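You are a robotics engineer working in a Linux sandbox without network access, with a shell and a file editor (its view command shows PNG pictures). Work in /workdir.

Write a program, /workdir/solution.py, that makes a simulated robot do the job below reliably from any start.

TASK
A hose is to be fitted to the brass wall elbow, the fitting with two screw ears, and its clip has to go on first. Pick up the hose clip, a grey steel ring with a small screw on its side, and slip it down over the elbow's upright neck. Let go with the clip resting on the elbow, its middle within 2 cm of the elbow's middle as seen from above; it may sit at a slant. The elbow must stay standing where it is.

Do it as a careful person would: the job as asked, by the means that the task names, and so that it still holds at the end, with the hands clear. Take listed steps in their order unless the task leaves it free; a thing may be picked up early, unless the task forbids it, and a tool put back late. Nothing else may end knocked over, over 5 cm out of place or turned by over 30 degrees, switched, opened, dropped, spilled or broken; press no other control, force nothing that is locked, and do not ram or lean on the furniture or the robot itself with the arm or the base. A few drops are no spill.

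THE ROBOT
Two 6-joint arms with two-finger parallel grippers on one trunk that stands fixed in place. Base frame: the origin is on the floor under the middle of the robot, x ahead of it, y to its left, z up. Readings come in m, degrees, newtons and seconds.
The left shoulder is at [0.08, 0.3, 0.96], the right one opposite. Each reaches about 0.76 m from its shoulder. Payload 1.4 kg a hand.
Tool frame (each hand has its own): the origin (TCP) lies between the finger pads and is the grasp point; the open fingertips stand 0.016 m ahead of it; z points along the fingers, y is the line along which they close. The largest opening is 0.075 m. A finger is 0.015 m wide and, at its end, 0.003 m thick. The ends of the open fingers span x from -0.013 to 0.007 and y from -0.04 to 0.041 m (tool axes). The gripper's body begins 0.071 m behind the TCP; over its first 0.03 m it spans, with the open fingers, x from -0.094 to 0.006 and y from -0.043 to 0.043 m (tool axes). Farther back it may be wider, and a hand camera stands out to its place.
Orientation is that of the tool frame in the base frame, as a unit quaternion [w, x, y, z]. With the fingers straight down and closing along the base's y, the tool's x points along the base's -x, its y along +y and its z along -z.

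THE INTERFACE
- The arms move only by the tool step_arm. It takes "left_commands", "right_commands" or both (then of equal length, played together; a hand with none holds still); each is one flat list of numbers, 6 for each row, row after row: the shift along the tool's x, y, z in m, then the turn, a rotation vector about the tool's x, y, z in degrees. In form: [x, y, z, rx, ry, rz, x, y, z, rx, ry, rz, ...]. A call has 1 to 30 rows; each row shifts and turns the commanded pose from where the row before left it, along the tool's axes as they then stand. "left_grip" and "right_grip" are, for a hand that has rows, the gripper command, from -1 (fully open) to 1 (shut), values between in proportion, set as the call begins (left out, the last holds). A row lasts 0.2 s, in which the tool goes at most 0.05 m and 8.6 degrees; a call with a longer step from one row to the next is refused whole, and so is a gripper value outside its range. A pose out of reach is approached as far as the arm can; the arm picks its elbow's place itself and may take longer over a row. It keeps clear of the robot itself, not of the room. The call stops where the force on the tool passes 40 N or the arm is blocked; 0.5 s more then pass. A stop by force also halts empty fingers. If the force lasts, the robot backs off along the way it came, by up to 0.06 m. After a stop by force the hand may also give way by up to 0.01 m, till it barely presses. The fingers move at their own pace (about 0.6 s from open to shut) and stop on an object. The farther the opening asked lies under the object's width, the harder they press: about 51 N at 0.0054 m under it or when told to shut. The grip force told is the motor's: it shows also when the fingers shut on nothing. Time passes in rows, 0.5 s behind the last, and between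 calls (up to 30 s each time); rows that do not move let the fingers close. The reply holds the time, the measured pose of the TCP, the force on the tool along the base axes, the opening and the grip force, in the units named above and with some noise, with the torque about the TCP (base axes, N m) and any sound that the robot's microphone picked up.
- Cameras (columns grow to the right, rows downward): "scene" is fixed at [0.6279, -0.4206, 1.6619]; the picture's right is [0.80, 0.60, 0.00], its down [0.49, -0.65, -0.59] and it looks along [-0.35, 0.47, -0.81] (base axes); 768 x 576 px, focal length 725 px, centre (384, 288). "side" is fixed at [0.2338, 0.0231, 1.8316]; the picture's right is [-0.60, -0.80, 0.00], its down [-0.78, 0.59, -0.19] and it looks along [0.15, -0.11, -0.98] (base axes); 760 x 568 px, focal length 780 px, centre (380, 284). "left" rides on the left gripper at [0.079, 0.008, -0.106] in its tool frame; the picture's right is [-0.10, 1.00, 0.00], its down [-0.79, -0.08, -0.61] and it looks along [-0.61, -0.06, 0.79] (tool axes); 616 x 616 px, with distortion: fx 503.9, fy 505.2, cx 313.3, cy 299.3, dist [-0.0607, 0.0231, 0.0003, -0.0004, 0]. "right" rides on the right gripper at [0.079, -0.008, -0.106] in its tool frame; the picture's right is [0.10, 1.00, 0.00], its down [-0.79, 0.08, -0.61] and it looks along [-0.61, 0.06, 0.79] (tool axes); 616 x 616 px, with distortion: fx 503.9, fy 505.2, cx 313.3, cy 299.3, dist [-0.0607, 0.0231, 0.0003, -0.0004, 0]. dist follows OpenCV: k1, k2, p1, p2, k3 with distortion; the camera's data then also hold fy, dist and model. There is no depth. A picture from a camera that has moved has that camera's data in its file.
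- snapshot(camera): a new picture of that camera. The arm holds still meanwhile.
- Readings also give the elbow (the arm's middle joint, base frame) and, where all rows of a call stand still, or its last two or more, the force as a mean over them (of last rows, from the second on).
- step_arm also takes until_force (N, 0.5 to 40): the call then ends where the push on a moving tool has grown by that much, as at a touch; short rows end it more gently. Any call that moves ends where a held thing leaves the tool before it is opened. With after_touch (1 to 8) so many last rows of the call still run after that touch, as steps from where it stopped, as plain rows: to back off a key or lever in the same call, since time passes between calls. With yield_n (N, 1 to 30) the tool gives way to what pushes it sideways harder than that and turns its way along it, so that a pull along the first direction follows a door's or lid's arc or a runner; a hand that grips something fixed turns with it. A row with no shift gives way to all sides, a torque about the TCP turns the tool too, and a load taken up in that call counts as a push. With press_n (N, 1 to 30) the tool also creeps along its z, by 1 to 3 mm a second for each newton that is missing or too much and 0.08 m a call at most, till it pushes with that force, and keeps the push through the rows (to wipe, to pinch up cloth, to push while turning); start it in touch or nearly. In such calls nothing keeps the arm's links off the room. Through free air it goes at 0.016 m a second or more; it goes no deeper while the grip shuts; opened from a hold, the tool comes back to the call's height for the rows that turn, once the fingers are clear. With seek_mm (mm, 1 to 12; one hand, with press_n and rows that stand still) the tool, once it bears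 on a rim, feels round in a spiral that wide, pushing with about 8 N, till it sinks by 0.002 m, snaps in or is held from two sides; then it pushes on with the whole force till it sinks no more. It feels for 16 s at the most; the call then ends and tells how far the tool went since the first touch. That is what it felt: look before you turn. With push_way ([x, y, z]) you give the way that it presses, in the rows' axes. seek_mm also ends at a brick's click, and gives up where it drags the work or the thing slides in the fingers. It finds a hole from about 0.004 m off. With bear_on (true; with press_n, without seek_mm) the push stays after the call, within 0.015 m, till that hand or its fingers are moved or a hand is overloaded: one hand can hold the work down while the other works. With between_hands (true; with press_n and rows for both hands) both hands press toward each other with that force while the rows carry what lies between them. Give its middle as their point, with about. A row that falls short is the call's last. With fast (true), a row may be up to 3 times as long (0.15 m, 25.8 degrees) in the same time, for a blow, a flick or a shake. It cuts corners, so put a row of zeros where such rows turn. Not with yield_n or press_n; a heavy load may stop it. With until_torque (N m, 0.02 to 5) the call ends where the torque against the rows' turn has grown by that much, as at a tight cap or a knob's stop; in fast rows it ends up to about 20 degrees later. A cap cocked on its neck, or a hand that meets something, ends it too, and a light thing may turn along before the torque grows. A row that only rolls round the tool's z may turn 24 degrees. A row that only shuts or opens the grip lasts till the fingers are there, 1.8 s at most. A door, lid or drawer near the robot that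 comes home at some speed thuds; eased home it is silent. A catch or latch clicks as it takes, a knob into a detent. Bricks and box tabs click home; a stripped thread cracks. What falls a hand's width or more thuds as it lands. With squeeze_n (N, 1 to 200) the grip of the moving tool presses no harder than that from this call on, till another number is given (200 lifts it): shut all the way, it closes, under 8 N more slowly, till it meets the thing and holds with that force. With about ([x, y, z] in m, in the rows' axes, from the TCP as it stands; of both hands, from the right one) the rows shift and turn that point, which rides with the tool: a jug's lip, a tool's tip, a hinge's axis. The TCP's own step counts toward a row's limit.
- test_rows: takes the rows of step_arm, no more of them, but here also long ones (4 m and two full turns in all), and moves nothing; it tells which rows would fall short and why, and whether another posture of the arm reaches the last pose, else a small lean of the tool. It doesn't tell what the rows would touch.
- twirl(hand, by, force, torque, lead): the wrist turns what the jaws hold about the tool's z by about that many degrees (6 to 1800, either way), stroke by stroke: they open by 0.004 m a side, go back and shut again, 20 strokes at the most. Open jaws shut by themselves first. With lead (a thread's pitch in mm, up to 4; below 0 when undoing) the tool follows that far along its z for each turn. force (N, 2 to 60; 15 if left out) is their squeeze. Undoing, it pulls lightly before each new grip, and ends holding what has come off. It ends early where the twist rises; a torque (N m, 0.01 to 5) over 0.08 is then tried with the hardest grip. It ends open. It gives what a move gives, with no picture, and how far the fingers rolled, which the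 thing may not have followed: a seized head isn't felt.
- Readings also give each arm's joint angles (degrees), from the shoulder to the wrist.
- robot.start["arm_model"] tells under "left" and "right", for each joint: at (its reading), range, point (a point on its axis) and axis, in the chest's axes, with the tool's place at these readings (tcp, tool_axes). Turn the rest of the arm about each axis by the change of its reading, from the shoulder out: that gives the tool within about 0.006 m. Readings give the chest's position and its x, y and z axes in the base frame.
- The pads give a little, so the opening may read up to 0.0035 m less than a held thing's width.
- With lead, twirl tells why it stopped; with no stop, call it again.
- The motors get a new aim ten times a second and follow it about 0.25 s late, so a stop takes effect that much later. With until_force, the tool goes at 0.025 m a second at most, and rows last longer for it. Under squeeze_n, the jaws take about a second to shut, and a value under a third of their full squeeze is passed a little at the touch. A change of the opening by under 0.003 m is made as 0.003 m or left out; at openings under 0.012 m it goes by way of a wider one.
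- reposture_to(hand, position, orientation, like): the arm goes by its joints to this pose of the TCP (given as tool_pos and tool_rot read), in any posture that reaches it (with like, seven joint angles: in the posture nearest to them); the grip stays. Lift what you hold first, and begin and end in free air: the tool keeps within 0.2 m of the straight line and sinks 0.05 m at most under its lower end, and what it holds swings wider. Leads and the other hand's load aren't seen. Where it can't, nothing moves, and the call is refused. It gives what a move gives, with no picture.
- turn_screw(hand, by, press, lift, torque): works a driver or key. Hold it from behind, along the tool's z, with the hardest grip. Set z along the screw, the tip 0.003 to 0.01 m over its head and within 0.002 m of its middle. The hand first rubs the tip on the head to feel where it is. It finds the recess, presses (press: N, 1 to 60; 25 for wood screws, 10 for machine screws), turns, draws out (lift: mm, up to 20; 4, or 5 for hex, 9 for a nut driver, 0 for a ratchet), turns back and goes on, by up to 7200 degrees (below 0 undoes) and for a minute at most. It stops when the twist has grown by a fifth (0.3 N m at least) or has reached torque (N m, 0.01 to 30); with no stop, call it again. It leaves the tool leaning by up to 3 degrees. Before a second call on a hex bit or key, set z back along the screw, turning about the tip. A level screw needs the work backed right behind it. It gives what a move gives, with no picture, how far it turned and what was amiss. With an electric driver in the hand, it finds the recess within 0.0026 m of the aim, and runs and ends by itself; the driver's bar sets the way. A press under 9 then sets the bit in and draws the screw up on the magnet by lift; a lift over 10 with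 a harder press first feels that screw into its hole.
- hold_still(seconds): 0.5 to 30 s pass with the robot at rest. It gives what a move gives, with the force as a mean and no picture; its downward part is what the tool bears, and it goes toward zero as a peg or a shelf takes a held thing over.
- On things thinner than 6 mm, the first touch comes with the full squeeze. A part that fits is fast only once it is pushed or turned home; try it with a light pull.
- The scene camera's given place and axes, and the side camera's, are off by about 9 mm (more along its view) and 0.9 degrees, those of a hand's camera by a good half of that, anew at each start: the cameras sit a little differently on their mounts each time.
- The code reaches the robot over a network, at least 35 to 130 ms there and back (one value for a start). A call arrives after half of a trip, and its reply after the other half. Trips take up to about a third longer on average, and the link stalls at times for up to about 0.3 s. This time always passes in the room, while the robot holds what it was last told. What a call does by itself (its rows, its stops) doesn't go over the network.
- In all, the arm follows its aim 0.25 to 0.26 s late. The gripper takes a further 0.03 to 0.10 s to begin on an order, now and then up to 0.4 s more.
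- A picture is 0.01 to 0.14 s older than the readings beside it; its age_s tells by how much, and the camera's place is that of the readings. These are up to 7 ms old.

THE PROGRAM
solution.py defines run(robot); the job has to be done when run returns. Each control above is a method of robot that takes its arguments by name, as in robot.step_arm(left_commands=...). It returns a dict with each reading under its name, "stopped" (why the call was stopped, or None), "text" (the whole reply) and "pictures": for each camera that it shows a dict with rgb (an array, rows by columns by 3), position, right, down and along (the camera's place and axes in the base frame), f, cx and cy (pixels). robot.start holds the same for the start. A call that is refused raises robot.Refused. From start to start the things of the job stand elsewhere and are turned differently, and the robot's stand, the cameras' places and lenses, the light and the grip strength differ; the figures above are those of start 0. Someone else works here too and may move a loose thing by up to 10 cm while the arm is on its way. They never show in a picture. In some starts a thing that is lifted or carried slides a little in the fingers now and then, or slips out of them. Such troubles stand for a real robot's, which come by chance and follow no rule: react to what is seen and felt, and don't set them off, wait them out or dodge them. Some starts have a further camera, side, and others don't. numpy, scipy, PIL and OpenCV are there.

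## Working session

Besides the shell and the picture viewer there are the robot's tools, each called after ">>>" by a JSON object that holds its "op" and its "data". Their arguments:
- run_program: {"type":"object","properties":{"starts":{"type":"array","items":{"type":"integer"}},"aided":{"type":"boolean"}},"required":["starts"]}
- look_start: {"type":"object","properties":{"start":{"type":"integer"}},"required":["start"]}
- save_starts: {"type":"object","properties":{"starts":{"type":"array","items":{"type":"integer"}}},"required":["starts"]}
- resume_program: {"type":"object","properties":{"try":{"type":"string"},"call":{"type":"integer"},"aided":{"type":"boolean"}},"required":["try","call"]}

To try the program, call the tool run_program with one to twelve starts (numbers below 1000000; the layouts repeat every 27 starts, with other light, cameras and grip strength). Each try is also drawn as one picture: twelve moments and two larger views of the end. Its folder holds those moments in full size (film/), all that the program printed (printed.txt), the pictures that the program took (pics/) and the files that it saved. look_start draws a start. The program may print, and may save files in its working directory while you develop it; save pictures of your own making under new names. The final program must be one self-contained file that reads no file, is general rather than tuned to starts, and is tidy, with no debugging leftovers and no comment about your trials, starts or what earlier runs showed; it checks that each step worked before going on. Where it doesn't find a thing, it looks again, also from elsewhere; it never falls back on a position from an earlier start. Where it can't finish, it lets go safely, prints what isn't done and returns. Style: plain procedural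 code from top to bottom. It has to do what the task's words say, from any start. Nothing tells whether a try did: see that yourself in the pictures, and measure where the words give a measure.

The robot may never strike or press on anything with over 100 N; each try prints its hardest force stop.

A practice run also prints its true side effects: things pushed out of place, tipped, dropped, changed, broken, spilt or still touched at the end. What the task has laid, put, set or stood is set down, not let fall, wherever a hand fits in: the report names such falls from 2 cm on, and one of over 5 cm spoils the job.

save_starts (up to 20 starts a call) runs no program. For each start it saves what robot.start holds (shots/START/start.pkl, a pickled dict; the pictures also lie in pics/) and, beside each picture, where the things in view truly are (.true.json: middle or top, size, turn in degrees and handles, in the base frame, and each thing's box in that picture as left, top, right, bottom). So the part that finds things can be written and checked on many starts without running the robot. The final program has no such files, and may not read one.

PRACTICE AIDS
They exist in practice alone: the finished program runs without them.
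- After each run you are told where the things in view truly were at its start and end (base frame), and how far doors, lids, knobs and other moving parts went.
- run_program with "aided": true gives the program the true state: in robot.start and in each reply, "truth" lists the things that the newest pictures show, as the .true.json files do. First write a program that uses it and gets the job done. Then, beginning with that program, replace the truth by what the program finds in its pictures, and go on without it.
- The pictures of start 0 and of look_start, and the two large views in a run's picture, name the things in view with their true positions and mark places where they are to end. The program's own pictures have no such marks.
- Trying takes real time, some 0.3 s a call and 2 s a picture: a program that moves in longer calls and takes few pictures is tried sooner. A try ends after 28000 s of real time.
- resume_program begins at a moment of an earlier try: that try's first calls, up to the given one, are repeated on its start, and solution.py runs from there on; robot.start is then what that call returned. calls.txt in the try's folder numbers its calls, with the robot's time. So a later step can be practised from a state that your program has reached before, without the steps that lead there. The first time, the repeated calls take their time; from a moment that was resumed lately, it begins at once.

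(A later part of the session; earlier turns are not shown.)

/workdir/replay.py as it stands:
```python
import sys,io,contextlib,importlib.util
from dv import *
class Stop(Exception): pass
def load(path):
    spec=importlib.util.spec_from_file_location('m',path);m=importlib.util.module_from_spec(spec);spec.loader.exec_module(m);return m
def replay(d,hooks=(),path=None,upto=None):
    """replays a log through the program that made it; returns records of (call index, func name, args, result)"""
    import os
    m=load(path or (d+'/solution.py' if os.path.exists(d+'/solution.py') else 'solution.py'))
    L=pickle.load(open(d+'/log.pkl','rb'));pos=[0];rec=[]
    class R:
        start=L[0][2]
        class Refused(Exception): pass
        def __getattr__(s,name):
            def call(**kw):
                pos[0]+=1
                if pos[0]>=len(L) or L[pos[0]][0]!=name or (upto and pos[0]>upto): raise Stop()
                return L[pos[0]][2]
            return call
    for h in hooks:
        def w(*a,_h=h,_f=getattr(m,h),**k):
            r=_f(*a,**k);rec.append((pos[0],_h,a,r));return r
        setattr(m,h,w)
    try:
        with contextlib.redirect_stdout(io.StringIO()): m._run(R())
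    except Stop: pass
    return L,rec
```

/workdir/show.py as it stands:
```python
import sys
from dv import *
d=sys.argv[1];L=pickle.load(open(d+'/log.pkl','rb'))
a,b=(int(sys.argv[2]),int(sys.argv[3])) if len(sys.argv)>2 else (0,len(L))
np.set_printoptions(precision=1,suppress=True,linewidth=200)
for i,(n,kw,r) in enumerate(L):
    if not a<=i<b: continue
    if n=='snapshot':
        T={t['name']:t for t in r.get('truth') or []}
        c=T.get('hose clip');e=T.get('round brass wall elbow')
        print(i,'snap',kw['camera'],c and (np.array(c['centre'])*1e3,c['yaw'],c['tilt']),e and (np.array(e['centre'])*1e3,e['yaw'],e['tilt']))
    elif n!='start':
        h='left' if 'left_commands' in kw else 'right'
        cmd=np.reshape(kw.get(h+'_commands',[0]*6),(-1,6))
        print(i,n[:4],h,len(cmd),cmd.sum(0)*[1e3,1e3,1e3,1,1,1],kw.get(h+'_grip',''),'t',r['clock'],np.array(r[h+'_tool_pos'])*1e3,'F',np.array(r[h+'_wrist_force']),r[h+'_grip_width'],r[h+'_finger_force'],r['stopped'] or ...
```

>>> {"op": "run_program", "data": {"starts": [15,16,17,18,19,20,21,22,23,24,25,26], "aided": true}}

```text
start 15: the program ran to its end; ended at 272 s after 210 calls; force stops 0; side effects: none; picture: runs/013_start15/film.png
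truly, at the start (base frame, m): hose clip middle [0.573, -0.066, 0.906], turned -130.0 degrees; round brass wall elbow middle [0.498, 0.077, 0.917], turned 46.0 degrees; left door of the right cupboard middle [0.429, -0.201, 0.505], turned to 0.0 degrees (shut 0.0, open 108.0); right door of the left cupboard middle [0.429, 0.201, 0.505], turned to 0.0 degrees (shut 0.0, open 108.0); tee bin middle [0.735, 0.425, 0.926], turned -90.0 degrees; short copper tube middle [0.516, -0.695, 0.912], turned -92.0 degrees; copper coupling middle [0.725, -0.144, 0.909], turned -90.0 degrees; copper coupling middle [0.701, -0.088, 0.909], turned -67.0 degrees
truly, at the end (base frame, m): hose clip middle [0.573, -0.066, 0.906], turned -130.0 degrees; round brass wall elbow middle [0.498, 0.077, 0.917], turned 46.0 degrees; short copper tube middle [0.516, -0.695, 0.912], turned -92.0 degrees; short copper tube middle [0.488, -0.73, 0.912], turned -88.0 degrees
truly, parts that move: left door of the right cupboard turns from 0 (shut) to 108 (open) degrees: 0 at the start, 0 to 0 on the way, 0 at the end; right door of the left cupboard turns from 0 (shut) to 108 (open) degrees: 0 at the start, 0 to 0 on the way, 0 at the end
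 where it was. | [130] Reaching for the clip at [ 0.575 -0.083] with the left | [145] The clip is no longer where it was. | [152] Reaching for the clip at [ 0.576 -0.083] with the left | [165] The clip is no longer where it was. | [172] Reaching for the clip at [ 0.576 -0.083] with the left | [185] The clip is no longer where it was. | [192] Reaching for the clip at [ 0.575 -0.084] with the left | [205] The clip is no longer where it was. | [210] Not done: the clip could not be put on the elbow.

start 16: the program ran to its end; ended at 181 s after 184 calls; force stops 0; side effects: none; picture: runs/013_start16/film.png
truly, at the start (base frame, m): hose clip middle [0.567, -0.044, 0.906], turned 75.0 degrees; round brass wall elbow middle [0.623, 0.172, 0.917], turned 69.0 degrees; right door of the left cupboard middle [0.429, 0.251, 0.505], turned to 0.0 degrees (shut 0.0, open 108.0); tube tray middle [0.53, -0.66, 0.911], turned -90.0 degrees; left door of the right cupboard middle [0.429, -0.151, 0.505], turned to 0.0 degrees (shut 0.0, open 108.0); scale power key middle [0.735, -0.38, 0.947], slid to -0.0 (shut 0.0, open 0.002); long copper tube middle [0.572, -0.66, 0.912], turned -90.0 degrees
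truly, at the end (base frame, m): hose clip middle [0.609, 0.18, 0.916], turned 176.0 degrees; round brass wall elbow middle [0.611, 0.174, 0.917], turned 64.0 degrees; short copper tube middle [0.516, -0.645, 0.912], turned -92.0 degrees; short copper tube middle [0.488, -0.68, 0.912], turned -88.0 degrees; tube tray middle [0.53, -0.66, 0.911], turned -90.0 degrees; long copper tube middle [0.544, -0.666, 0.912], turned -89.0 degrees; long copper tube middle [0.572, -0.66, 0.912], turned -90.0 degrees
truly, parts that move: right door of the left cupboard turns from 0 (shut) to 108 (open) degrees: 0 at the start, 0 to 0 on the way, 0 at the end; left door of the right cupboard turns from 0 (shut) to 108 (open) degrees: 0 at the start, 0 to 0 on the way, 0 at the end; scale power key slides from 0 (shut) to 2 (open) mm: -0 at the start, -0 to -0 on the way, -0 at the end
[10] Reaching for the clip at [ 0.563 -0.041] with the left  | [14] The way down to the clip was broken off. | [15] Reaching for the clip at [0.575 0.032] with the left ha | [28] The way down to the clip was broken off. | [30] Reaching for the clip at [0.577 0.036] with the left ha | [183] The clip rests round the neck, 2 mm off its middle. 0. | [184] Done.

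start 17: the program ran to its end; ended at 83 s after 70 calls; force stops 0; side effects: none; picture: runs/013_start17/film.png
truly, at the start (base frame, m): hose clip middle [0.564, -0.268, 0.906], turned 36.0 degrees; round brass wall elbow middle [0.46, -0.245, 0.917], turned -130.0 degrees; right door of the left cupboard middle [0.429, 0.201, 0.505], turned to 0.0 degrees (shut 0.0, open 108.0); left door of the right cupboard middle [0.429, -0.201, 0.505], turned to 0.0 degrees (shut 0.0, open 108.0); copper coupling middle [0.725, -0.144, 0.909], turned -90.0 degrees; copper coupling middle [0.701, -0.088, 0.909], turned -67.0 degrees; short copper tube middle [0.516, -0.695, 0.912], turned -92.0 degrees
truly, at the end (base frame, m): hose clip middle [0.463, -0.251, 0.917], turned 15.0 degrees; round brass wall elbow middle [0.461, -0.245, 0.917], turned -130.0 degrees; short copper tube middle [0.516, -0.695, 0.912], turned -92.0 degrees
truly, parts that move: right door of the left cupboard turns from 0 (shut) to 108 (open) degrees: 0 at the start, 0 to 0 on the way, 0 at the end; left door of the right cupboard turns from 0 (shut) to 108 (open) degrees: 0 at the start, 0 to 0 on the way, 0 at the end; scale power key slides from 0 (shut) to 2 (open) mm: -0 at the start, -0 to -0 on the way, -0 at the end; tare key slides from 0 (shut) to 2 (open) mm: -0 at the start, -0 to -0 on the way, -0 at the end; sample key slides from 0 (shut) to 2 (open) mm: -0 at the start, -0 to -0 on the way, -0 at the end
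[11] Reaching for the clip at [ 0.56  -0.259] with the right | [15] The way down to the clip was broken off. | [18] Reaching for the clip at [ 0.545 -0.306] with the right | [69] The clip rests round the neck, 2 mm off its middle. 0.4 | [70] Done.

start 18: the program ran to its end; ended at 93 s after 67 calls; force stops 0; side effects: none; picture: runs/013_start18/film.png
truly, at the start (base frame, m): hose clip middle [0.57, -0.022, 0.906], turned 130.0 degrees; round brass wall elbow middle [0.442, 0.07, 0.917], turned 167.0 degrees; left door of the right cupboard middle [0.429, -0.201, 0.505], turned to 0.0 degrees (shut 0.0, open 108.0); right door of the left cupboard middle [0.429, 0.201, 0.505], turned to 0.0 degrees (shut 0.0, open 108.0); copper coupling middle [0.725, -0.144, 0.909], turned -90.0 degrees; short copper tube middle [0.516, -0.695, 0.912], turned -92.0 degrees; copper coupling middle [0.701, -0.088, 0.909], turned -67.0 degrees; tee bin middle [0.735, 0.425, 0.926], turned -90.0 degrees
truly, at the end (base frame, m): hose clip middle [0.444, 0.071, 0.92], turned 144.0 degrees; round brass wall elbow middle [0.442, 0.071, 0.917], turned 167.0 degrees; short copper tube middle [0.516, -0.695, 0.912], turned -92.0 degrees
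truly, parts that move: left door of the right cupboard turns from 0 (shut) to 108 (open) degrees: 0 at the start, 0 to 0 on the way, 0 at the end; right door of the left cupboard turns from 0 (shut) to 108 (open) degrees: 0 at the start, 0 to 0 on the way, 0 at the end
[10] Reaching for the clip at [ 0.561 -0.027] with the right | [66] The clip rests round the neck, 1 mm off its middle. 0.5 | [67] Done.

start 19: the program ran to its end; ended at 78 s after 65 calls; force stops 0; side effects: none; picture: runs/013_start19/film.png
truly, at the start (base frame, m): hose clip middle [0.511, -0.243, 0.906], turned -179.0 degrees; round brass wall elbow middle [0.48, -0.076, 0.917], turned -154.0 degrees; left door of the right cupboard middle [0.429, -0.251, 0.505], turned to 0.0 degrees (shut 0.0, open 108.0); right door of the left cupboard middle [0.429, 0.151, 0.505], turned to 0.0 degrees (shut 0.0, open 108.0); copper coupling middle [0.701, -0.138, 0.909], turned -67.0 degrees; copper coupling middle [0.689, -0.103, 0.909], turned -113.0 degrees; copper coupling middle [0.725, -0.194, 0.909], turned -90.0 degrees; copper coupling middle [0.723, -0.17, 0.909], turned 178.0 degrees; tee bin middle [0.735, 0.375, 0.926], turned -90.0 degrees; copper coupling middle [0.707, -0.109, 0.909], turned -111.0 degrees; copper coupling middle [0.724, -0.147, 0.909], turned -90.0 degrees
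truly, at the end (base frame, m): hose clip middle [0.478, -0.075, 0.92], turned -153.0 degrees; round brass wall elbow middle [0.48, -0.076, 0.917], turned -154.0 degrees; bench rag middle [0.516, 0.708, 0.901], its own corners [[0.413, 0.842, 0.901], [0.409, 0.585, 0.901], [0.611, 0.578, 0.901], [0.616, 0.834, 0.902]], 100% lying open
truly, parts that move: left door of the right cupboard turns from 0 (shut) to 108 (open) degrees: 0 at the start, 0 to 0 on the way, 0 at the end; right door of the left cupboard turns from 0 (shut) to 108 (open) degrees: 0 at the start, 0 to 0 on the way, 0 at the end
[13] Reaching for the clip at [ 0.509 -0.257] with the right | [64] The clip rests round the neck, 2 mm off its middle. 0.5 | [65] Done.

start 20: the program ran to its end; ended at 105 s after 81 calls; force stops 0; side effects: none; picture: runs/013_start20/film.png
truly, at the start (base frame, m): hose clip middle [0.433, -0.13, 0.906], turned -5.0 degrees; round brass wall elbow middle [0.536, -0.196, 0.917], turned -160.0 degrees; left door of the right cupboard middle [0.429, -0.201, 0.505], turned to 0.0 degrees (shut 0.0, open 108.0); right door of the left cupboard middle [0.429, 0.201, 0.505], turned to 0.0 degrees (shut 0.0, open 108.0); tee bin middle [0.735, 0.425, 0.926], turned -90.0 degrees; short copper tube middle [0.516, -0.695, 0.912], turned -92.0 degrees; copper coupling middle [0.725, -0.144, 0.909], turned -90.0 degrees; copper coupling middle [0.701, -0.088, 0.909], turned -67.0 degrees
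truly, at the end (base frame, m): hose clip middle [0.534, -0.201, 0.917], turned -48.0 degrees; round brass wall elbow middle [0.536, -0.196, 0.917], turned -160.0 degrees; short copper tube middle [0.516, -0.695, 0.912], turned -92.0 degrees; short copper tube middle [0.488, -0.73, 0.912], turned -88.0 degrees
truly, parts that move: left door of the right cupboard turns from 0 (shut) to 108 (open) degrees: 0 at the start, 0 to 0 on the way, 0 at the end; right door of the left cupboard turns from 0 (shut) to 108 (open) degrees: 0 at the start, 0 to 0 on the way, 0 at the end
[10] Reaching for the clip at [ 0.433 -0.123] with the right | [16] The way down to the clip was broken off. | [19] Reaching for the clip at [ 0.434 -0.043] with the right | [80] The clip rests round the neck, 2 mm off its middle. 0.6 | [81] Done.

start 21: the program ran to its end; ended at 114 s after 83 calls; force stops 0; side effects: none; picture: runs/013_start21/film.png
truly, at the start (base frame, m): hose clip middle [0.439, 0.12, 0.906], turned -66.0 degrees; round brass wall elbow middle [0.6, 0.208, 0.917], turned -104.0 degrees; right door of the left cupboard middle [0.429, 0.251, 0.505], turned to 0.0 degrees (shut 0.0, open 108.0); left door of the right cupboard middle [0.429, -0.151, 0.505], turned to 0.0 degrees (shut 0.0, open 108.0)
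truly, at the end (base frame, m): hose clip middle [0.599, 0.206, 0.919], turned -72.0 degrees; round brass wall elbow middle [0.6, 0.208, 0.917], turned -104.0 degrees; short copper tube middle [0.516, -0.645, 0.912], turned -92.0 degrees; short copper tube middle [0.488, -0.68, 0.912], turned -88.0 degrees; tube tray middle [0.53, -0.66, 0.911], turned -90.0 degrees; long copper tube middle [0.544, -0.666, 0.912], turned -89.0 degrees; long copper tube middle [0.572, -0.66, 0.912], turned -90.0 degrees
truly, parts that move: right door of the left cupboard turns from 0 (shut) to 108 (open) degrees: 0 at the start, 0 to 0 on the way, 0 at the end; left door of the right cupboard turns from 0 (shut) to 108 (open) degrees: 0 at the start, 0 to 0 on the way, 0 at the end; scale power key slides from 0 (shut) to 2 (open) mm: -0 at the start, -0 to -0 on the way, -0 at the end; tare key slides from 0 (shut) to 2 (open) mm: -0 at the start, -0 to -0 on the way, -0 at the end; sample key slides from 0 (shut) to 2 (open) mm: -0 at the start, -0 to -0 on the way, -0 at the end
[13] Reaching for the clip at [0.448 0.126] with the left ha | [82] The clip rests round the neck, 4 mm off its middle. 0.4 | [83] Done.

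start 22: the program ran to its end; ended at 88 s after 65 calls; force stops 0; side effects: none; picture: runs/013_start22/film.png
truly, at the start (base frame, m): hose clip middle [0.461, -0.11, 0.906], turned 27.0 degrees; round brass wall elbow middle [0.392, -0.073, 0.917], turned 79.0 degrees; copper coupling middle [0.651, -0.138, 0.909], turned -67.0 degrees; copper coupling middle [0.675, -0.194, 0.909], turned -90.0 degrees; tee bin middle [0.685, 0.375, 0.926], turned -90.0 degrees; copper coupling middle [0.639, -0.103, 0.909], turned -113.0 degrees; copper coupling middle [0.673, -0.17, 0.909], turned 178.0 degrees; left door of the right cupboard middle [0.379, -0.251, 0.505], turned to 0.0 degrees (shut 0.0, open 108.0); copper coupling middle [0.674, -0.147, 0.909], turned -90.0 degrees; copper coupling middle [0.657, -0.109, 0.909], turned -111.0 degrees; copper coupling middle [0.697, -0.197, 0.909], turned -71.0 degrees; copper coupling middle [0.71, -0.244, 0.909], turned -93.0 degrees; copper coupling middle [0.675, -0.116, 0.909], turned -112.0 degrees; right door of the left cupboard middle [0.379, 0.151, 0.505], turned to 0.0 degrees (shut 0.0, open 108.0); copper coupling middle [0.66, -0.08, 0.909], turned -109.0 degrees; copper slip coupling middle [0.719, -0.217, 0.909], turned -163.0 degrees
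truly, at the end (base frame, m): hose clip middle [0.392, -0.073, 0.92], turned 79.0 degrees; round brass wall elbow middle [0.391, -0.073, 0.917], turned 79.0 degrees; tee bin middle [0.685, 0.375, 0.926], turned -90.0 degrees; scale power key middle [0.685, -0.48, 0.947], slid to -0.0 (shut 0.0, open 0.002); copper coupling middle [0.675, -0.194, 0.909], turned -90.0 degrees; copper coupling middle [0.651, -0.138, 0.909], turned -67.0 degrees; copper coupling middle [0.673, -0.17, 0.909], turned 178.0 degrees
truly, parts that move: left door of the right cupboard turns from 0 (shut) to 108 (open) degrees: 0 at the start, 0 to 0 on the way, 0 at the end; right door of the left cupboard turns from 0 (shut) to 108 (open) degrees: 0 at the start, 0 to 0 on the way, 0 at the end; scale power key slides from 0 (shut) to 2 (open) mm: -0 at the start, -0 to -0 on the way, -0 at the end
[11] Reaching for the clip at [ 0.456 -0.098] with the right | [64] The clip rests round the neck, 2 mm off its middle. 0.6 | [65] Done.

start 23: the program ran to its end; ended at 136 s after 103 calls; force stops 0; side effects: none; picture: runs/013_start23/film.png
truly, at the start (base frame, m): hose clip middle [0.559, -0.213, 0.906], turned 10.0 degrees; round brass wall elbow middle [0.433, 0.047, 0.917], turned 132.0 degrees; left door of the right cupboard middle [0.429, -0.201, 0.505], turned to 0.0 degrees (shut 0.0, open 108.0); right door of the left cupboard middle [0.429, 0.201, 0.505], turned to 0.0 degrees (shut 0.0, open 108.0); copper coupling middle [0.725, -0.144, 0.909], turned -90.0 degrees; copper coupling middle [0.701, -0.088, 0.909], turned -67.0 degrees; tee bin middle [0.735, 0.425, 0.926], turned -90.0 degrees
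truly, at the end (base frame, m): hose clip middle [0.427, 0.045, 0.917], turned -83.0 degrees; round brass wall elbow middle [0.433, 0.047, 0.917], turned 132.0 degrees; short copper tube middle [0.516, -0.695, 0.912], turned -92.0 degrees
truly, parts that move: left door of the right cupboard turns from 0 (shut) to 108 (open) degrees: 0 at the start, 0 to 0 on the way, 0 at the end; right door of the left cupboard turns from 0 (shut) to 108 (open) degrees: 0 at the start, 0 to 0 on the way, 0 at the end; scale power key slides from 0 (shut) to 2 (open) mm: -0 at the start, -0 to -0 on the way, -0 at the end
[11] Reaching for the clip at [ 0.556 -0.199] with the right | [33] The clip cannot be fitted from this grasp; setting it d | [49] Reaching for the clip at [ 0.52  -0.203] with the right | [53] The way down to the clip was broken off. | [56] Reaching for the clip at [ 0.463 -0.245] with the right | [102] The clip rests round the neck, 2 mm off its middle. 0. | [103] Done.

start 24: the program ran to its end; ended at 92 s after 65 calls; force stops 0; side effects: none; picture: runs/013_start24/film.png
truly, at the start (base frame, m): hose clip middle [0.617, -0.084, 0.906], turned -106.0 degrees; round brass wall elbow middle [0.545, -0.19, 0.917], turned -67.0 degrees; left door of the right cupboard middle [0.429, -0.251, 0.505], turned to 0.0 degrees (shut 0.0, open 108.0); right door of the left cupboard middle [0.429, 0.151, 0.505], turned to 0.0 degrees (shut 0.0, open 108.0); copper coupling middle [0.701, -0.138, 0.909], turned -67.0 degrees; hand brush middle [0.6, 0.35, 0.553], turned -86.0 degrees; copper coupling middle [0.689, -0.103, 0.909], turned -113.0 degrees; copper coupling middle [0.725, -0.194, 0.909], turned -90.0 degrees; tee bin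 middle [0.735, 0.375, 0.926], turned -90.0 degrees; copper coupling middle [0.723, -0.17, 0.909], turned 178.0 degrees; copper coupling middle [0.707, -0.109, 0.909], turned -111.0 degrees; copper coupling middle [0.724, -0.147, 0.909], turned -90.0 degrees
truly, at the end (base frame, m): hose clip middle [0.545, -0.188, 0.92], turned -117.0 degrees; round brass wall elbow middle [0.545, -0.19, 0.917], turned -67.0 degrees
truly, parts that move: left door of the right cupboard turns from 0 (shut) to 108 (open) degrees: 0 at the start, 0 to 0 on the way, 0 at the end; right door of the left cupboard turns from 0 (shut) to 108 (open) degrees: 0 at the start, 0 to 0 on the way, 0 at the end
[11] Reaching for the clip at [ 0.626 -0.087] with the right | [64] The clip rests round the neck, 3 mm off its middle. 0.3 | [65] Done.

start 25: the program ran to its end; ended at 77 s after 55 calls; force stops 0; side effects: none; picture: runs/013_start25/film.png
truly, at the start (base frame, m): hose clip middle [0.449, 0.055, 0.906], turned -64.0 degrees; round brass wall elbow middle [0.447, 0.127, 0.917], turned 79.0 degrees; short copper tube middle [0.466, -0.645, 0.912], turned -92.0 degrees; right door of the left cupboard middle [0.379, 0.251, 0.505], turned to 0.0 degrees (shut 0.0, open 108.0); scale power key middle [0.685, -0.38, 0.947], slid to -0.0 (shut 0.0, open 0.002); tube tray middle [0.48, -0.66, 0.911], turned -90.0 degrees; tare key middle [0.685, -0.425, 0.947], slid to -0.0 (shut 0.0, open 0.002); long copper tube middle [0.494, -0.666, 0.912], turned -89.0 degrees; left door of the right cupboard middle [0.379, -0.151, 0.505], turned to 0.0 degrees (shut 0.0, open 108.0); tee bin middle [0.685, 0.475, 0.926], turned -90.0 degrees; sample key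 middle [0.685, -0.472, 0.947], slid to -0.0 (shut 0.0, open 0.002); copper coupling middle [0.675, -0.094, 0.909], turned -90.0 degrees; long copper tube middle [0.522, -0.66, 0.912], turned -90.0 degrees; copper coupling middle [0.673, -0.07, 0.909], turned 178.0 degrees; copper coupling middle [0.651, -0.038, 0.909], turned -67.0 degrees; copper coupling middle [0.71, -0.144, 0.909], turned -93.0 degrees
truly, at the end (base frame, m): hose clip middle [0.441, 0.123, 0.916], turned -35.0 degrees; round brass wall elbow middle [0.447, 0.127, 0.917], turned 79.0 degrees; short copper tube middle [0.466, -0.645, 0.912], turned -92.0 degrees; tube tray middle [0.48, -0.66, 0.911], turned -90.0 degrees; long copper tube middle [0.494, -0.666, 0.912], turned -89.0 degrees; long copper tube middle [0.522, -0.66, 0.912], turned -90.0 degrees; scale power key middle [0.685, -0.38, 0.947], slid to -0.0 (shut 0.0, open 0.002); tare key middle [0.685, -0.425, 0.947], slid to -0.0 (shut 0.0, open 0.002); sample key middle [0.685, -0.472, 0.947], slid to -0.0 (shut 0.0, open 0.002); tee bin middle [0.685, 0.475, 0.926], turned -90.0 degrees
truly, parts that move: right door of the left cupboard turns from 0 (shut) to 108 (open) degrees: 0 at the start, 0 to 0 on the way, 0 at the end; scale power key slides from 0 (shut) to 2 (open) mm: -0 at the start, -0 to -0 on the way, -0 at the end; tare key slides from 0 (shut) to 2 (open) mm: -0 at the start, -0 to -0 on the way, -0 at the end; left door of the right cupboard turns from 0 (shut) to 108 (open) degrees: 0 at the start, 0 to 0 on the way, 0 at the end; sample key slides from 0 (shut) to 2 (open) mm: -0 at the start, -0 to -0 on the way, -0 at the end
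[10] Reaching for the clip at [0.457 0.062] with the left ha | [54] The clip rests round the neck, 5 mm off its middle. 0.4 | [55] Done.

start 26: the program ran to its end; ended at 102 s after 71 calls; force stops 0; side effects: none; picture: runs/013_start26/film.png
truly, at the start (base frame, m): hose clip middle [0.574, 0.037, 0.906], turned -44.0 degrees; round brass wall elbow middle [0.489, 0.125, 0.917], turned -147.0 degrees; right door of the left cupboard middle [0.479, 0.251, 0.505], turned to 0.0 degrees (shut 0.0, open 108.0); left door of the right cupboard middle [0.479, -0.151, 0.505], turned to 0.0 degrees (shut 0.0, open 108.0); tee bin middle [0.785, 0.475, 0.926], turned -90.0 degrees; copper coupling middle [0.775, -0.094, 0.909], turned -90.0 degrees; copper coupling middle [0.773, -0.07, 0.909], turned 178.0 degrees; copper coupling middle [0.751, -0.038, 0.909], turned -67.0 degrees; copper coupling middle [0.81, -0.144, 0.909], turned -93.0 degrees; copper slip coupling middle [0.768, 0.047, 0.909], turned -110.0 degrees; copper coupling middle [0.797, -0.097, 0.909], turned -71.0 degrees
truly, at the end (base frame, m): hose clip middle [0.488, 0.118, 0.917], turned -24.0 degrees; round brass wall elbow middle [0.489, 0.125, 0.917], turned -147.0 degrees; tube tray middle [0.58, -0.66, 0.911], turned -90.0 degrees
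truly, parts that move: right door of the left cupboard turns from 0 (shut) to 108 (open) degrees: 0 at the start, 0 to 0 on the way, 0 at the end; left door of the right cupboard turns from 0 (shut) to 108 (open) degrees: 0 at the start, 0 to 0 on the way, 0 at the end
[12] Reaching for the clip at [0.578 0.045] with the right h | [70] The clip rests round the neck, 3 mm off its middle. 0.4 | [71] Done.
```

```bash
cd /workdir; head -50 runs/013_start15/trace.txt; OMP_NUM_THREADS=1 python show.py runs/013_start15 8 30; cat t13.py
```

```text
[10] Reaching for the clip at [ 0.575 -0.08 ] with the left hand. 49 187
[12]   fingertips 70.4 mm over the counter, 20.6 mm off the way
[14]   fingertips 56.8 mm over the counter, 19.8 mm off the way
[16]   fingertips 41.9 mm over the counter, 6.7 mm off the way
[19]   fingertips 32.3 mm over the counter, 3.7 mm off the way
[21]   fingertips 18.1 mm over the counter, 2.7 mm off the way
[23] The clip is no longer where it was.
[30] Reaching for the clip at [ 0.575 -0.083] with the left hand. 49 187
[32]   fingertips 79.8 mm over the counter, 6.7 mm off the way
[34]   fingertips 64.0 mm over the counter, 23.9 mm off the way
[36]   fingertips 45.7 mm over the counter, 5.3 mm off the way
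[39]   fingertips 34.4 mm over the counter, 3.2 mm off the way
[41]   fingertips 20.2 mm over the counter, 2.1 mm off the way
[43] The clip is no longer where it was.
[50] Reaching for the clip at [ 0.576 -0.083] with the left hand. 49 187
[52]   fingertips 81.1 mm over the counter, 5.5 mm off the way
[54]   fingertips 63.6 mm over the counter, 20.0 mm off the way
[56]   fingertips 46.1 mm over the counter, 9.5 mm off the way
[59]   fingertips 34.7 mm over the counter, 1.6 mm off the way
[61]   fingertips 21.8 mm over the counter, 2.8 mm off the way
[63] The clip is no longer where it was.
[70] Reaching for the clip at [ 0.576 -0.083] with the left hand. 49 187
[72]   fingertips 81.1 mm over the counter, 2.5 mm off the way
[74]   fingertips 57.7 mm over the counter, 25.5 mm off the way
[76]   fingertips 38.8 mm over the counter, 5.4 mm off the way
[79]   fingertips 32.2 mm over the counter, 3.1 mm off the way
[81] The clip is no longer where it was.
[88] Reaching for the clip at [ 0.575 -0.084] with the left hand. 49 187
[90]   fingertips 83.2 mm over the counter, 10.2 mm off the way
[92]   fingertips 65.2 mm over the counter, 22.8 mm off the way
[94]   fingertips 43.1 mm over the counter, 4.0 mm off the way
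[97]   fingertips 28.8 mm over the counter, 9.6 mm off the way
[99]   fingertips 24.3 mm over the counter, 0.9 mm off the way
[101] The clip is no longer where it was.
[108] Reaching for the clip at [ 0.575 -0.083] with the left hand. 49 187
[110]   fingertips 87.1 mm over the counter, 16.0 mm off the way
[112]   fingertips 62.0 mm over the counter, 6.7 mm off the way
[114]   fingertips 49.5 mm over the counter, 21.0 mm off the way
[117]   fingertips 31.9 mm over the counter, 11.1 mm off the way
[119]   fingertips 31.4 mm over the counter, 16.6 mm off the way
[121]   fingertips 26.7 mm over the counter, 5.2 mm off the way
[123] The clip is no longer where it was.
[130] Reaching for the clip at [ 0.575 -0.083] with the left hand. 49 187
[132]   fingertips 83.2 mm over the counter, 7.7 mm off the way
[134]   fingertips 64.3 mm over the counter, 20.8 mm off the way
[136]   fingertips 42.9 mm over the counter, 2.2 mm off the way
[139]   fingertips 27.1 mm over the counter, 5.1 mm off the way
[141]   fingertips 26.6 mm over the counter, 4.5 mm off the way
[143]   fingertips 20.3 mm over the counter, 0.1 mm off the way
[145] The clip is no longer where it was.
8 snap side (array([573., -66., 906.]), -130.0, 0) (array([498.,  77., 917.]), 46.0, 0)
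9 step left 6 [-93.9 -82.7  53.3   3.3 -12.6   9.5]  t 21.5 [ 497.7   -9.4 1030. ] F [ 1.9 -1.1  0.8] 0.0751 0.2 
10 snap left (array([573., -66., 906.]), -130.0, 0) (array([498.,  77., 917.]), 46.0, 0)
11 step left 3 [ 28.5  -7.4   6.7   0.4 -11.9   4.1]  t 23.9 [481.2  -3.7 998.2] F [ 6.7 -3.9  2.2] 0.0751 0.1 
12 snap left (array([573., -66., 906.]), -130.0, 0) (array([498.,  77., 917.]), 46.0, 0)
13 step left 13 [-29.5  -5.5  65.9  -1.2  -1.1  -0.5]  t 28.4 [530.9 -47.9 981.7] F [-6.2  5.1 -2. ] 0.0751 0.1 
14 snap left (array([573., -66., 906.]), -130.0, 0) (array([498.,  77., 917.]), 46.0, 0)
15 step left 5 [ 2.   3.5 24.2 -1.   0.8 -0.9]  t 31.6 [545.6 -55.3 965.7] F [-6.3  4.1 -1.4] 0.0751 0.1 
16 snap left (array([573., -66., 906.]), -130.0, 0) (array([498.,  77., 917.]), 46.0, 0)
17 step left 3 [0. 0. 0. 0. 0. 0.] -0.7066666666666668 t 34.9 [547.2 -54.8 966.3] F [-2.1  2.1 -0.5] 0.0639 0.1 
18 step left 4 [-1.6  1.5 18.4  0.   0.   0. ]  t 36.3 [559.8 -62.1 955.5] F [-8.3  6.1 -2.1] 0.0639 0.1 
19 snap left (array([573., -66., 906.]), -130.0, 0) (array([498.,  77., 917.]), 46.0, 0)
20 step left 4 [ 1.4  2.3 19.4  0.   0.   0. ]  t 39.5 [572.2 -68.9 940.8] F [-9.1  6.3 -2.4] 0.0639 0.1 
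21 snap left (array([573., -66., 906.]), -130.0, 0) (array([498.,  77., 917.]), 46.0, 0)
22 step left 2 [6.3 1.9 4.4 0.  0.  0. ]  t 40.6 [573.5 -66.2 933.6] F [ 1.9 -1.4  1. ] 0.0639 0.0 
23 snap left (array([573., -66., 906.]), -130.0, 0) (array([498.,  77., 917.]), 46.0, 0)
24 step left 5 [-20.5   3.7 -53.3   0.    0.    0. ]  t 44.1 [554.4 -51.1 971.4] F [ 9.  -7.5  2.2] 0.0639 0.0 
25 step left 2 [ -5.2   0.9 -14.1   0.    0.    0. ]  t 45.0 [548.8 -46.9 985.8] F [ 4.1 -3.   1.1] 0.0639 0.1 
26 step left 3 [0. 0. 0. 0. 0. 0.] -1.0 t 46.4 [548.7 -46.8 985.6] F [ 2.7 -3.2 -0.4] 0.0751 0.0 
27 snap side (array([573., -66., 906.]), -130.0, 0) (array([498.,  77., 917.]), 46.0, 0)
28 snap scene (array([573., -66., 906.]), -130.0, 0) (array([498.,  77., 917.]), 46.0, 0)
29 step left 4 [ 27.7 -12.6 -91.1   0.9  14.1   0.7]  t 48.7 [ 472.8   -8.5 1036.1] F [-1.9  1.9 -4.4] 0.0751 0.1 
from replay import *
d=sys.argv[1];idx=[int(x) for x in sys.argv[2:]]
L,rec=replay(d,['fit'],upto=max(idx))
ims=[]
for i in idx:
    fs=[(a,r) for k,h,a,r in rec if k==i]
    th=[];txt=str(i)
    for sh in (clip_edges,ring_edges,elbow_edges):
        c=[(a,r) for a,r in fs if a[1].__name__==sh.__name__]
        if c:
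            a,r=max(c,key=lambda x:x[1]['score']);th.append((sh,r));txt+=f" {r['score']:.2f}/{c[0][1]['score']:.2f}";view=a[0]
    pic=list(L[i][2]['pictures'].values())[0]
    ims.append(crop(pic,view,th,r=130,k=2,txt=txt))
cv2.imwrite('v/a.png',mont(ims,3))
```

```bash
cd /workdir && cat runs/013_start16/trace.txt | cut -c1-110; echo; head -30 runs/013_start23/trace.txt
```

```text
[10] Reaching for the clip at [ 0.563 -0.041] with the left hand. 37 -18
[12]   fingertips 74.7 mm over the counter, 6.1 mm off the way
[14] The way down to the clip was broken off.
[15] Reaching for the clip at [0.575 0.032] with the left hand. 37 -28
[17]   fingertips 67.2 mm over the counter, 18.6 mm off the way
[19]   fingertips 55.6 mm over the counter, 13.6 mm off the way
[21]   fingertips 38.6 mm over the counter, 1.7 mm off the way
[24]   fingertips 21.0 mm over the counter, 6.1 mm off the way
[26]   fingertips 5.9 mm over the counter, 1.7 mm off the way
[28] The way down to the clip was broken off.
[30] Reaching for the clip at [0.577 0.036] with the left hand. 34 -28
[32]   fingertips 86.1 mm over the counter, 11.0 mm off the way
[34]   fingertips 62.7 mm over the counter, 3.5 mm off the way
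[36]   fingertips 37.4 mm over the counter, 5.0 mm off the way
[39]   fingertips 28.1 mm over the counter, 1.4 mm off the way
[41]   fingertips 20.1 mm over the counter, 6.6 mm off the way
[43]   fingertips 17.1 mm over the counter, 0.7 mm off the way
[45]   fingertips 7.0 mm over the counter, 4.6 mm off the way
[47]   fingertips 7.1 mm over the counter, 1.6 mm off the way
[49]   fingertips 5.7 mm over the counter, 0.1 mm off the way
[51]   fingertips 2.2 mm over the counter, 3.9 mm off the way
[53]   fingertips 2.4 mm over the counter, 4.3 mm off the way
[55]   fingertips 4.1 mm over the counter, 3.2 mm off the way
[57]   fingertips 2.9 mm over the counter, 2.2 mm off the way
[67]   gap 25.8 off 4.0 -1.8 slant 1.1 pushed 0.0 score 0.6130307181040751
[69]   gap 18.9 off 9.6 -4.0 slant 2.1 pushed 0.0 score 0.6118833462382802
[71]   gap 4.9 off -10.3 -1.7 slant 1.0 pushed 0.0 score 0.570748520432273
[73]   gap 0.5 off -3.5 -2.5 slant 1.9 pushed 0.0 score 0.5453956132745151
[75]   gap 0.1 off 0.2 -1.3 slant 3.0 pushed 0.0 score 0.515145567720138
[77]   gap 0.2 off -0.4 -1.7 slant 2.9 pushed 0.0 score 0.5273336305962729
[79]   gap -0.8 off 4.2 0.7 slant 2.4 pushed 0.0 score 0.52503640404315
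[81]   gap 11.8 off -2.3 2.1 slant 1.9 pushed 0.0 score 0.6042371957074363
[83]   gap 1.5 off 0.2 2.1 slant 2.9 pushed 0.0 score 0.5285347092549082
[85]   gap 0.8 off 0.5 2.1 slant 2.9 pushed 0.0 score 0.5311135907177126
[87]   gap 3.3 off 0.3 2.0 slant 2.8 pushed 0.0 score 0.5701287751679865
[89]   gap 5.9 off 1.6 0.2 slant 2.4 pushed 0.0 score 0.5507903004810416
[91]   gap 6.0 off -1.0 0.5 slant 2.3 pushed 0.0 score 0.5581626323643318
[93]   gap 5.0 off 2.4 -1.8 slant 2.4 pushed 0.0 score 0.5760474595718986
[95]   gap 4.5 off -0.4 -1.4 slant 2.3 pushed 0.0 score 0.550708319720177
[97]   gap 5.8 off 2.9 -2.1 slant 2.7 pushed 0.0 score 0.5494938695163633
[99]   gap 4.2 off 3.6 -2.7 slant 2.6 pushed 0.0 score 0.5645441375903314
[101]   gap 3.2 off -2.3 -1.5 slant 2.5 pushed 0.0 score 0.5487599332607086
[103]   gap 1.4 off -6.1 -0.4 slant 2.1 pushed 0.0 score 0.548325855520093
[105]   gap 0.7 off -6.5 0.6 slant 1.3 pushed 0.0 score 0.5573180781121042
[107]   gap 0.5 off -0.1 0.1 slant 2.3 pushed 0.0 score 0.5098206431231033
[109]   gap 0.4 off -0.2 0.5 slant 1.6 pushed 3.9 score 0.5091944506067884
[111]   gap -0.6 off -2.8 1.5 slant 0.5 pushed 6.9 score 0.5126496242162881
[113]   gap -1.0 off -2.9 1.8 slant 1.3 pushed 4.6 score 0.5202270456590423
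[115]   gap -2.1 off -5.0 2.4 slant 1.8 pushed 7.6 score 0.515490239994752
[117]   gap -2.2 off -1.1 1.7 slant 8.8 pushed 11.5 score 0.5208229213862813
[123]   gap 32.1 off 2.7 -4.8 slant 2.1 pushed 0.0 score 0.5981745142032084
[125]   gap 19.3 off 0.9 -0.2 slant 1.6 pushed 0.0 score 0.5778469033852495
[127]   gap 13.3 off 5.9 -1.5 slant 1.7 pushed 0.0 score 0.573851963619953
[129]   gap 1.3 off -1.3 2.0 slant 1.4 pushed 0.0 score 0.46547350768052154
[131]   gap 1.4 off -1.9 2.1 slant 1.4 pushed 0.0 score 0.497288688336388
[133]   gap 0.9 off -1.5 2.1 slant 1.5 pushed 0.0 score 0.46085745874373657
[135]   gap -0.3 off -2.4 2.1 slant 1.1 pushed 0.0 score 0.4736505927445241
[137]   gap -0.4 off -1.3 1.6 slant 1.0 pushed 0.0 score 0.48077335091569745
[139]   gap -1.5 off 3.9 -1.9 slant 2.3 pushed 0.0 score 0.4971722230888669
[141]   gap -1.4 off 1.5 -1.1 slant 1.3 pushed 4.1 score 0.49954447519891976
[143]   gap -1.3 off -1.3 -0.8 slant 1.2 pushed 8.2 score 0.49169497748069196
[145]   gap 19.2 off -2.3 -0.9 slant 1.5 pushed 0.0 score 0.5510439498531869
[147]   gap 6.6 off 0.0 -0.4 slant 1.6 pushed 0.0 score 0.5552307779785624
[149]   gap 4.8 off 1.1 -1.0 slant 1.1 pushed 0.0 score 0.5430228505347149
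[151]   gap 4.8 off 1.2 -1.0 slant 1.1 pushed 0.0 score 0.542779591144839
[153]   gap 4.8 off 0.9 -0.9 slant 1.2 pushed 0.0 score 0.5511733476113184
[155]   gap 4.8 off 0.6 -0.0 slant 1.2 pushed 0.0 score 0.5410046695804145
[157]   gap 5.2 off -1.0 0.9 slant 2.0 pushed 0.0 score 0.5314299240332161
[159]   gap 2.2 off -1.4 -0.0 slant 1.6 pushed 0.0 score 0.5384590280430652
[161]   gap -0.2 off -1.3 0.1 slant 1.4 pushed 0.0 score 0.4683089068041096
[163]   gap -0.2 off -1.4 0.1 slant 1.4 pushed 0.0 score 0.4640011754209
[165]   gap -0.7 off -1.6 0.2 slant 0.5 pushed 0.0 score 0.4673910860707255
[167]   gap -0.9 off -0.7 0.2 slant 0.9 pushed 0.0 score 0.511504904635517
[169]   gap -6.4 off 4.6 -0.0 slant 2.7 pushed 0.0 score 0.47369125232400067
[171]   gap -5.9 off 3.7 0.1 slant 2.3 pushed 5.5 score 0.4787786163978019
[173]   gap -8.3 off 0.9 0.0 slant 3.3 pushed 0.0 score 0.5204588850986344
[175]   gap -10.8 off 0.1 -0.5 slant 4.3 pushed 0.0 score 0.48991042073536767
[177]   gap -11.9 off -1.4 -0.1 slant 2.6 pushed 1.6 score 0.5009104157300257
[183] The clip rests round the neck, 2 mm off its middle. 0.5041423178982102 33.6078197525961
[184] Done.

[11] Reaching for the clip at [ 0.556 -0.199] with the right hand. 22 90
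[13]   fingertips 81.0 mm over the counter, 5.2 mm off the way
[15]   fingertips 51.3 mm over the counter, 6.2 mm off the way
[17]   fingertips 38.6 mm over the counter, 2.8 mm off the way
[20]   fingertips 27.7 mm over the counter, 3.2 mm off the way
[22]   fingertips 10.6 mm over the counter, 0.7 mm off the way
[24]   fingertips 10.2 mm over the counter, 1.2 mm off the way
[26]   fingertips 2.4 mm over the counter, 1.2 mm off the way
[33] The clip cannot be fitted from this grasp; setting it down.
[49] Reaching for the clip at [ 0.52  -0.203] with the right hand. 22 -90
[51]   fingertips 83.1 mm over the counter, 3.1 mm off the way
[53] The way down to the clip was broken off.
[56] Reaching for the clip at [ 0.463 -0.245] with the right hand. 22 212
[58]   fingertips 82.6 mm over the counter, 7.6 mm off the way
[60]   fingertips 61.9 mm over the counter, 5.3 mm off the way
[62]   fingertips 44.1 mm over the counter, 3.3 mm off the way
[65]   fingertips 25.8 mm over the counter, 3.0 mm off the way
[67]   fingertips 13.8 mm over the counter, 1.2 mm off the way
[69]   fingertips 8.1 mm over the counter, 1.6 mm off the way
[71]   fingertips 6.9 mm over the counter, 1.2 mm off the way
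[73]   fingertips 2.9 mm over the counter, 1.7 mm off the way
[81]   gap 42.9 off 5.6 2.1 slant 1.7 pushed 0.0 score 0.6603300654130673
[83]   gap 14.8 off 2.7 -0.3 slant 2.5 pushed 0.0 score 0.5886224493715696
[85]   gap 11.7 off 0.8 -0.7 slant 2.3 pushed 0.0 score 0.5866759485870934
[87]   gap 7.4 off -0.3 -0.9 slant 2.0 pushed 0.0 score 0.5853995683475685
[89]   gap 0.0 off -3.1 -0.4 slant 3.7 pushed 0.0 score 0.571907101077574
[91]   gap -6.3 off 0.5 -0.3 slant 3.5 pushed 0.0 score 0.5407357965633849
[93]   gap -10.6 off -1.1 -0.3 slant 3.5 pushed 0.0 score 0.5630390532770079
[95]   gap -13.2 off -0.4 -0.3 slant 2.8 pushed 0.0 score 0.5703392964443944
[102] The clip rests round the neck, 2 mm off its middle. 0.3722348299379006 46.70138059868201
```

```bash
cd /workdir && OMP_NUM_THREADS=1 python t13.py runs/013_start15 16 19 21 23 43 81; OMP_NUM_THREADS=1 python - <<'E'
import pickle,cv2,numpy as np
L=pickle.load(open('runs/013_start15/log.pkl','rb'))
ims=[L[i][2]['pictures']['left']['rgb'][::-1,::-1,::-1] for i in (21,23)]
cv2.imwrite('v/b.png',np.hstack(ims))
E
```

```text
(no output)
```

View /workdir/v/a.png

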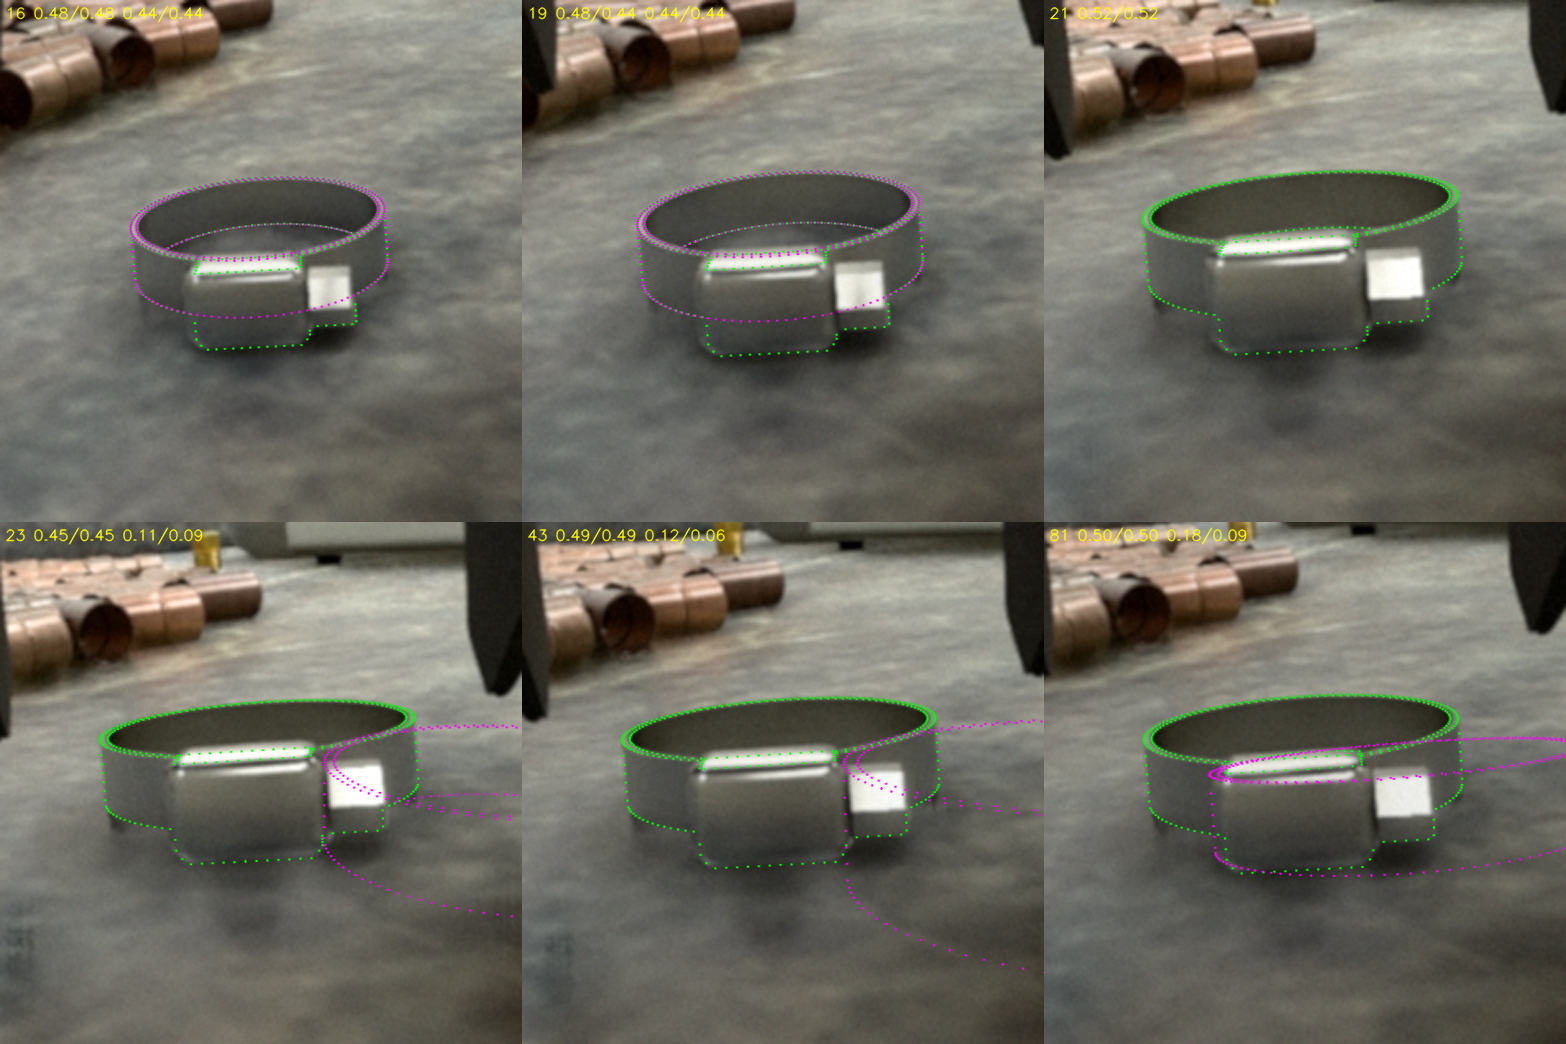

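View /workdir/v/b.png

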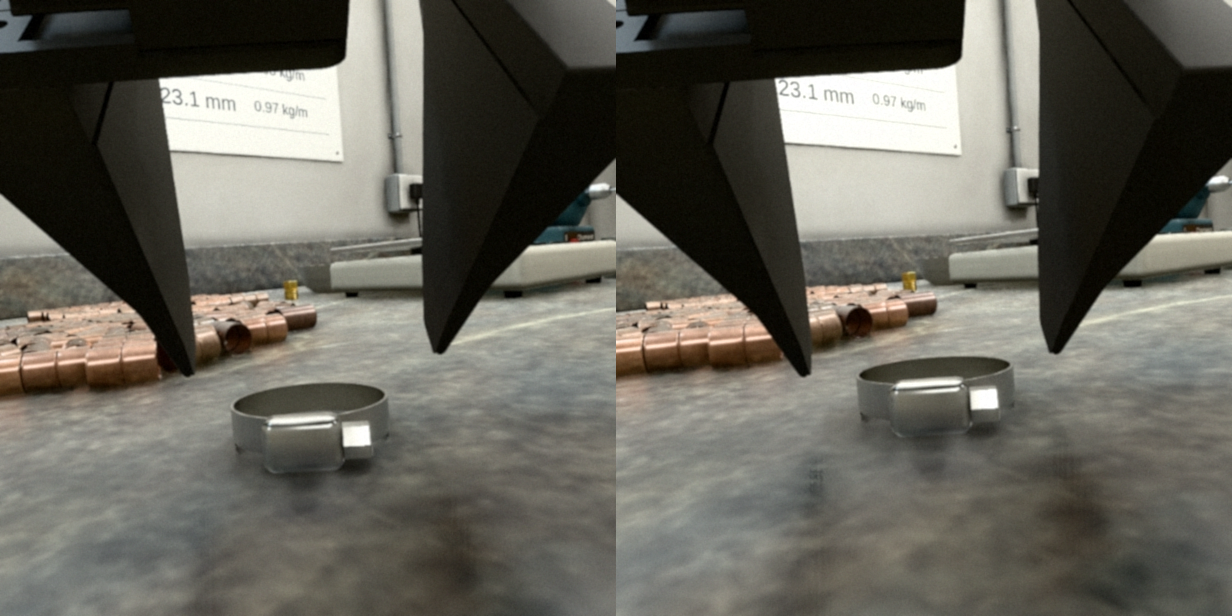

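```bash
cd /workdir && cat lag.py; OMP_NUM_THREADS=1 python lag.py runs/013_start16 2>&1 | sed -n 1,200p | cut -c1-190 | sed -n 28,75p
```

```text
from dv import *
import types,sys
def ik(arm,pos,axes,j):
    j=j.copy();w=np.repeat([1,.2],3)
    for _ in range(30):
        t,a,J=forward(arm,j);e=w*np.r_[pos-t,turn_between(a,axes)];J=w[:,None]*J
        j+=np.degrees(np.linalg.solve(J.T@J+1e-7*np.eye(6),J.T@e))
    return j
def rd(r,h):
    w,x,y,z=r[h+'_tool_rot'];return np.array(r[h+'_tool_pos']),Rotation.from_quat([x,y,z,w]).as_matrix()
def lags(d):
    L=pickle.load(open(d+'/log.pkl','rb'));rb=types.SimpleNamespace(start=L[0][2]);out=[]
    for h in('left','right'):
        arm=new_arm(rb,h);p,R=rd(L[0][2],h);jm0=jc0=np.array(L[0][2][h+'_joint angles'])[JOINTS]
        for i,(n,kw,r) in enumerate(L):
            if n=='step_arm' and h+'_commands' in kw:
                for row in np.reshape(kw[h+'_commands'],(-1,6)):
                    p=p+R@row[:3];R=R@turn(np.radians(row[3:]))
                jm=ik(arm,*rd(r,h),np.array(r[h+'_joint angles'])[JOINTS]);jc=ik(arm,p,R,jm)
                out.append((i,h,jm,jc-jc0,jm-jm0,jc-jm,r,(p-rd(r,h)[0])));jm0,jc0=jm,jc
    return out
if __name__=='__main__':
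    np.set_printoptions(precision=1,suppress=True,linewidth=200,floatmode='fixed',sign=' ')
    for i,h,jm,dc,dm,lag,r,dp in lags(sys.argv[1]):
        if int(sys.argv[2])<=i<int(sys.argv[3]): print(i,h[0],'cmd',dc,'got',dm,'lag',lag,dp*1e3,'short' if 'short' in r['text'] or 'reach' in r['text'] else '')
```

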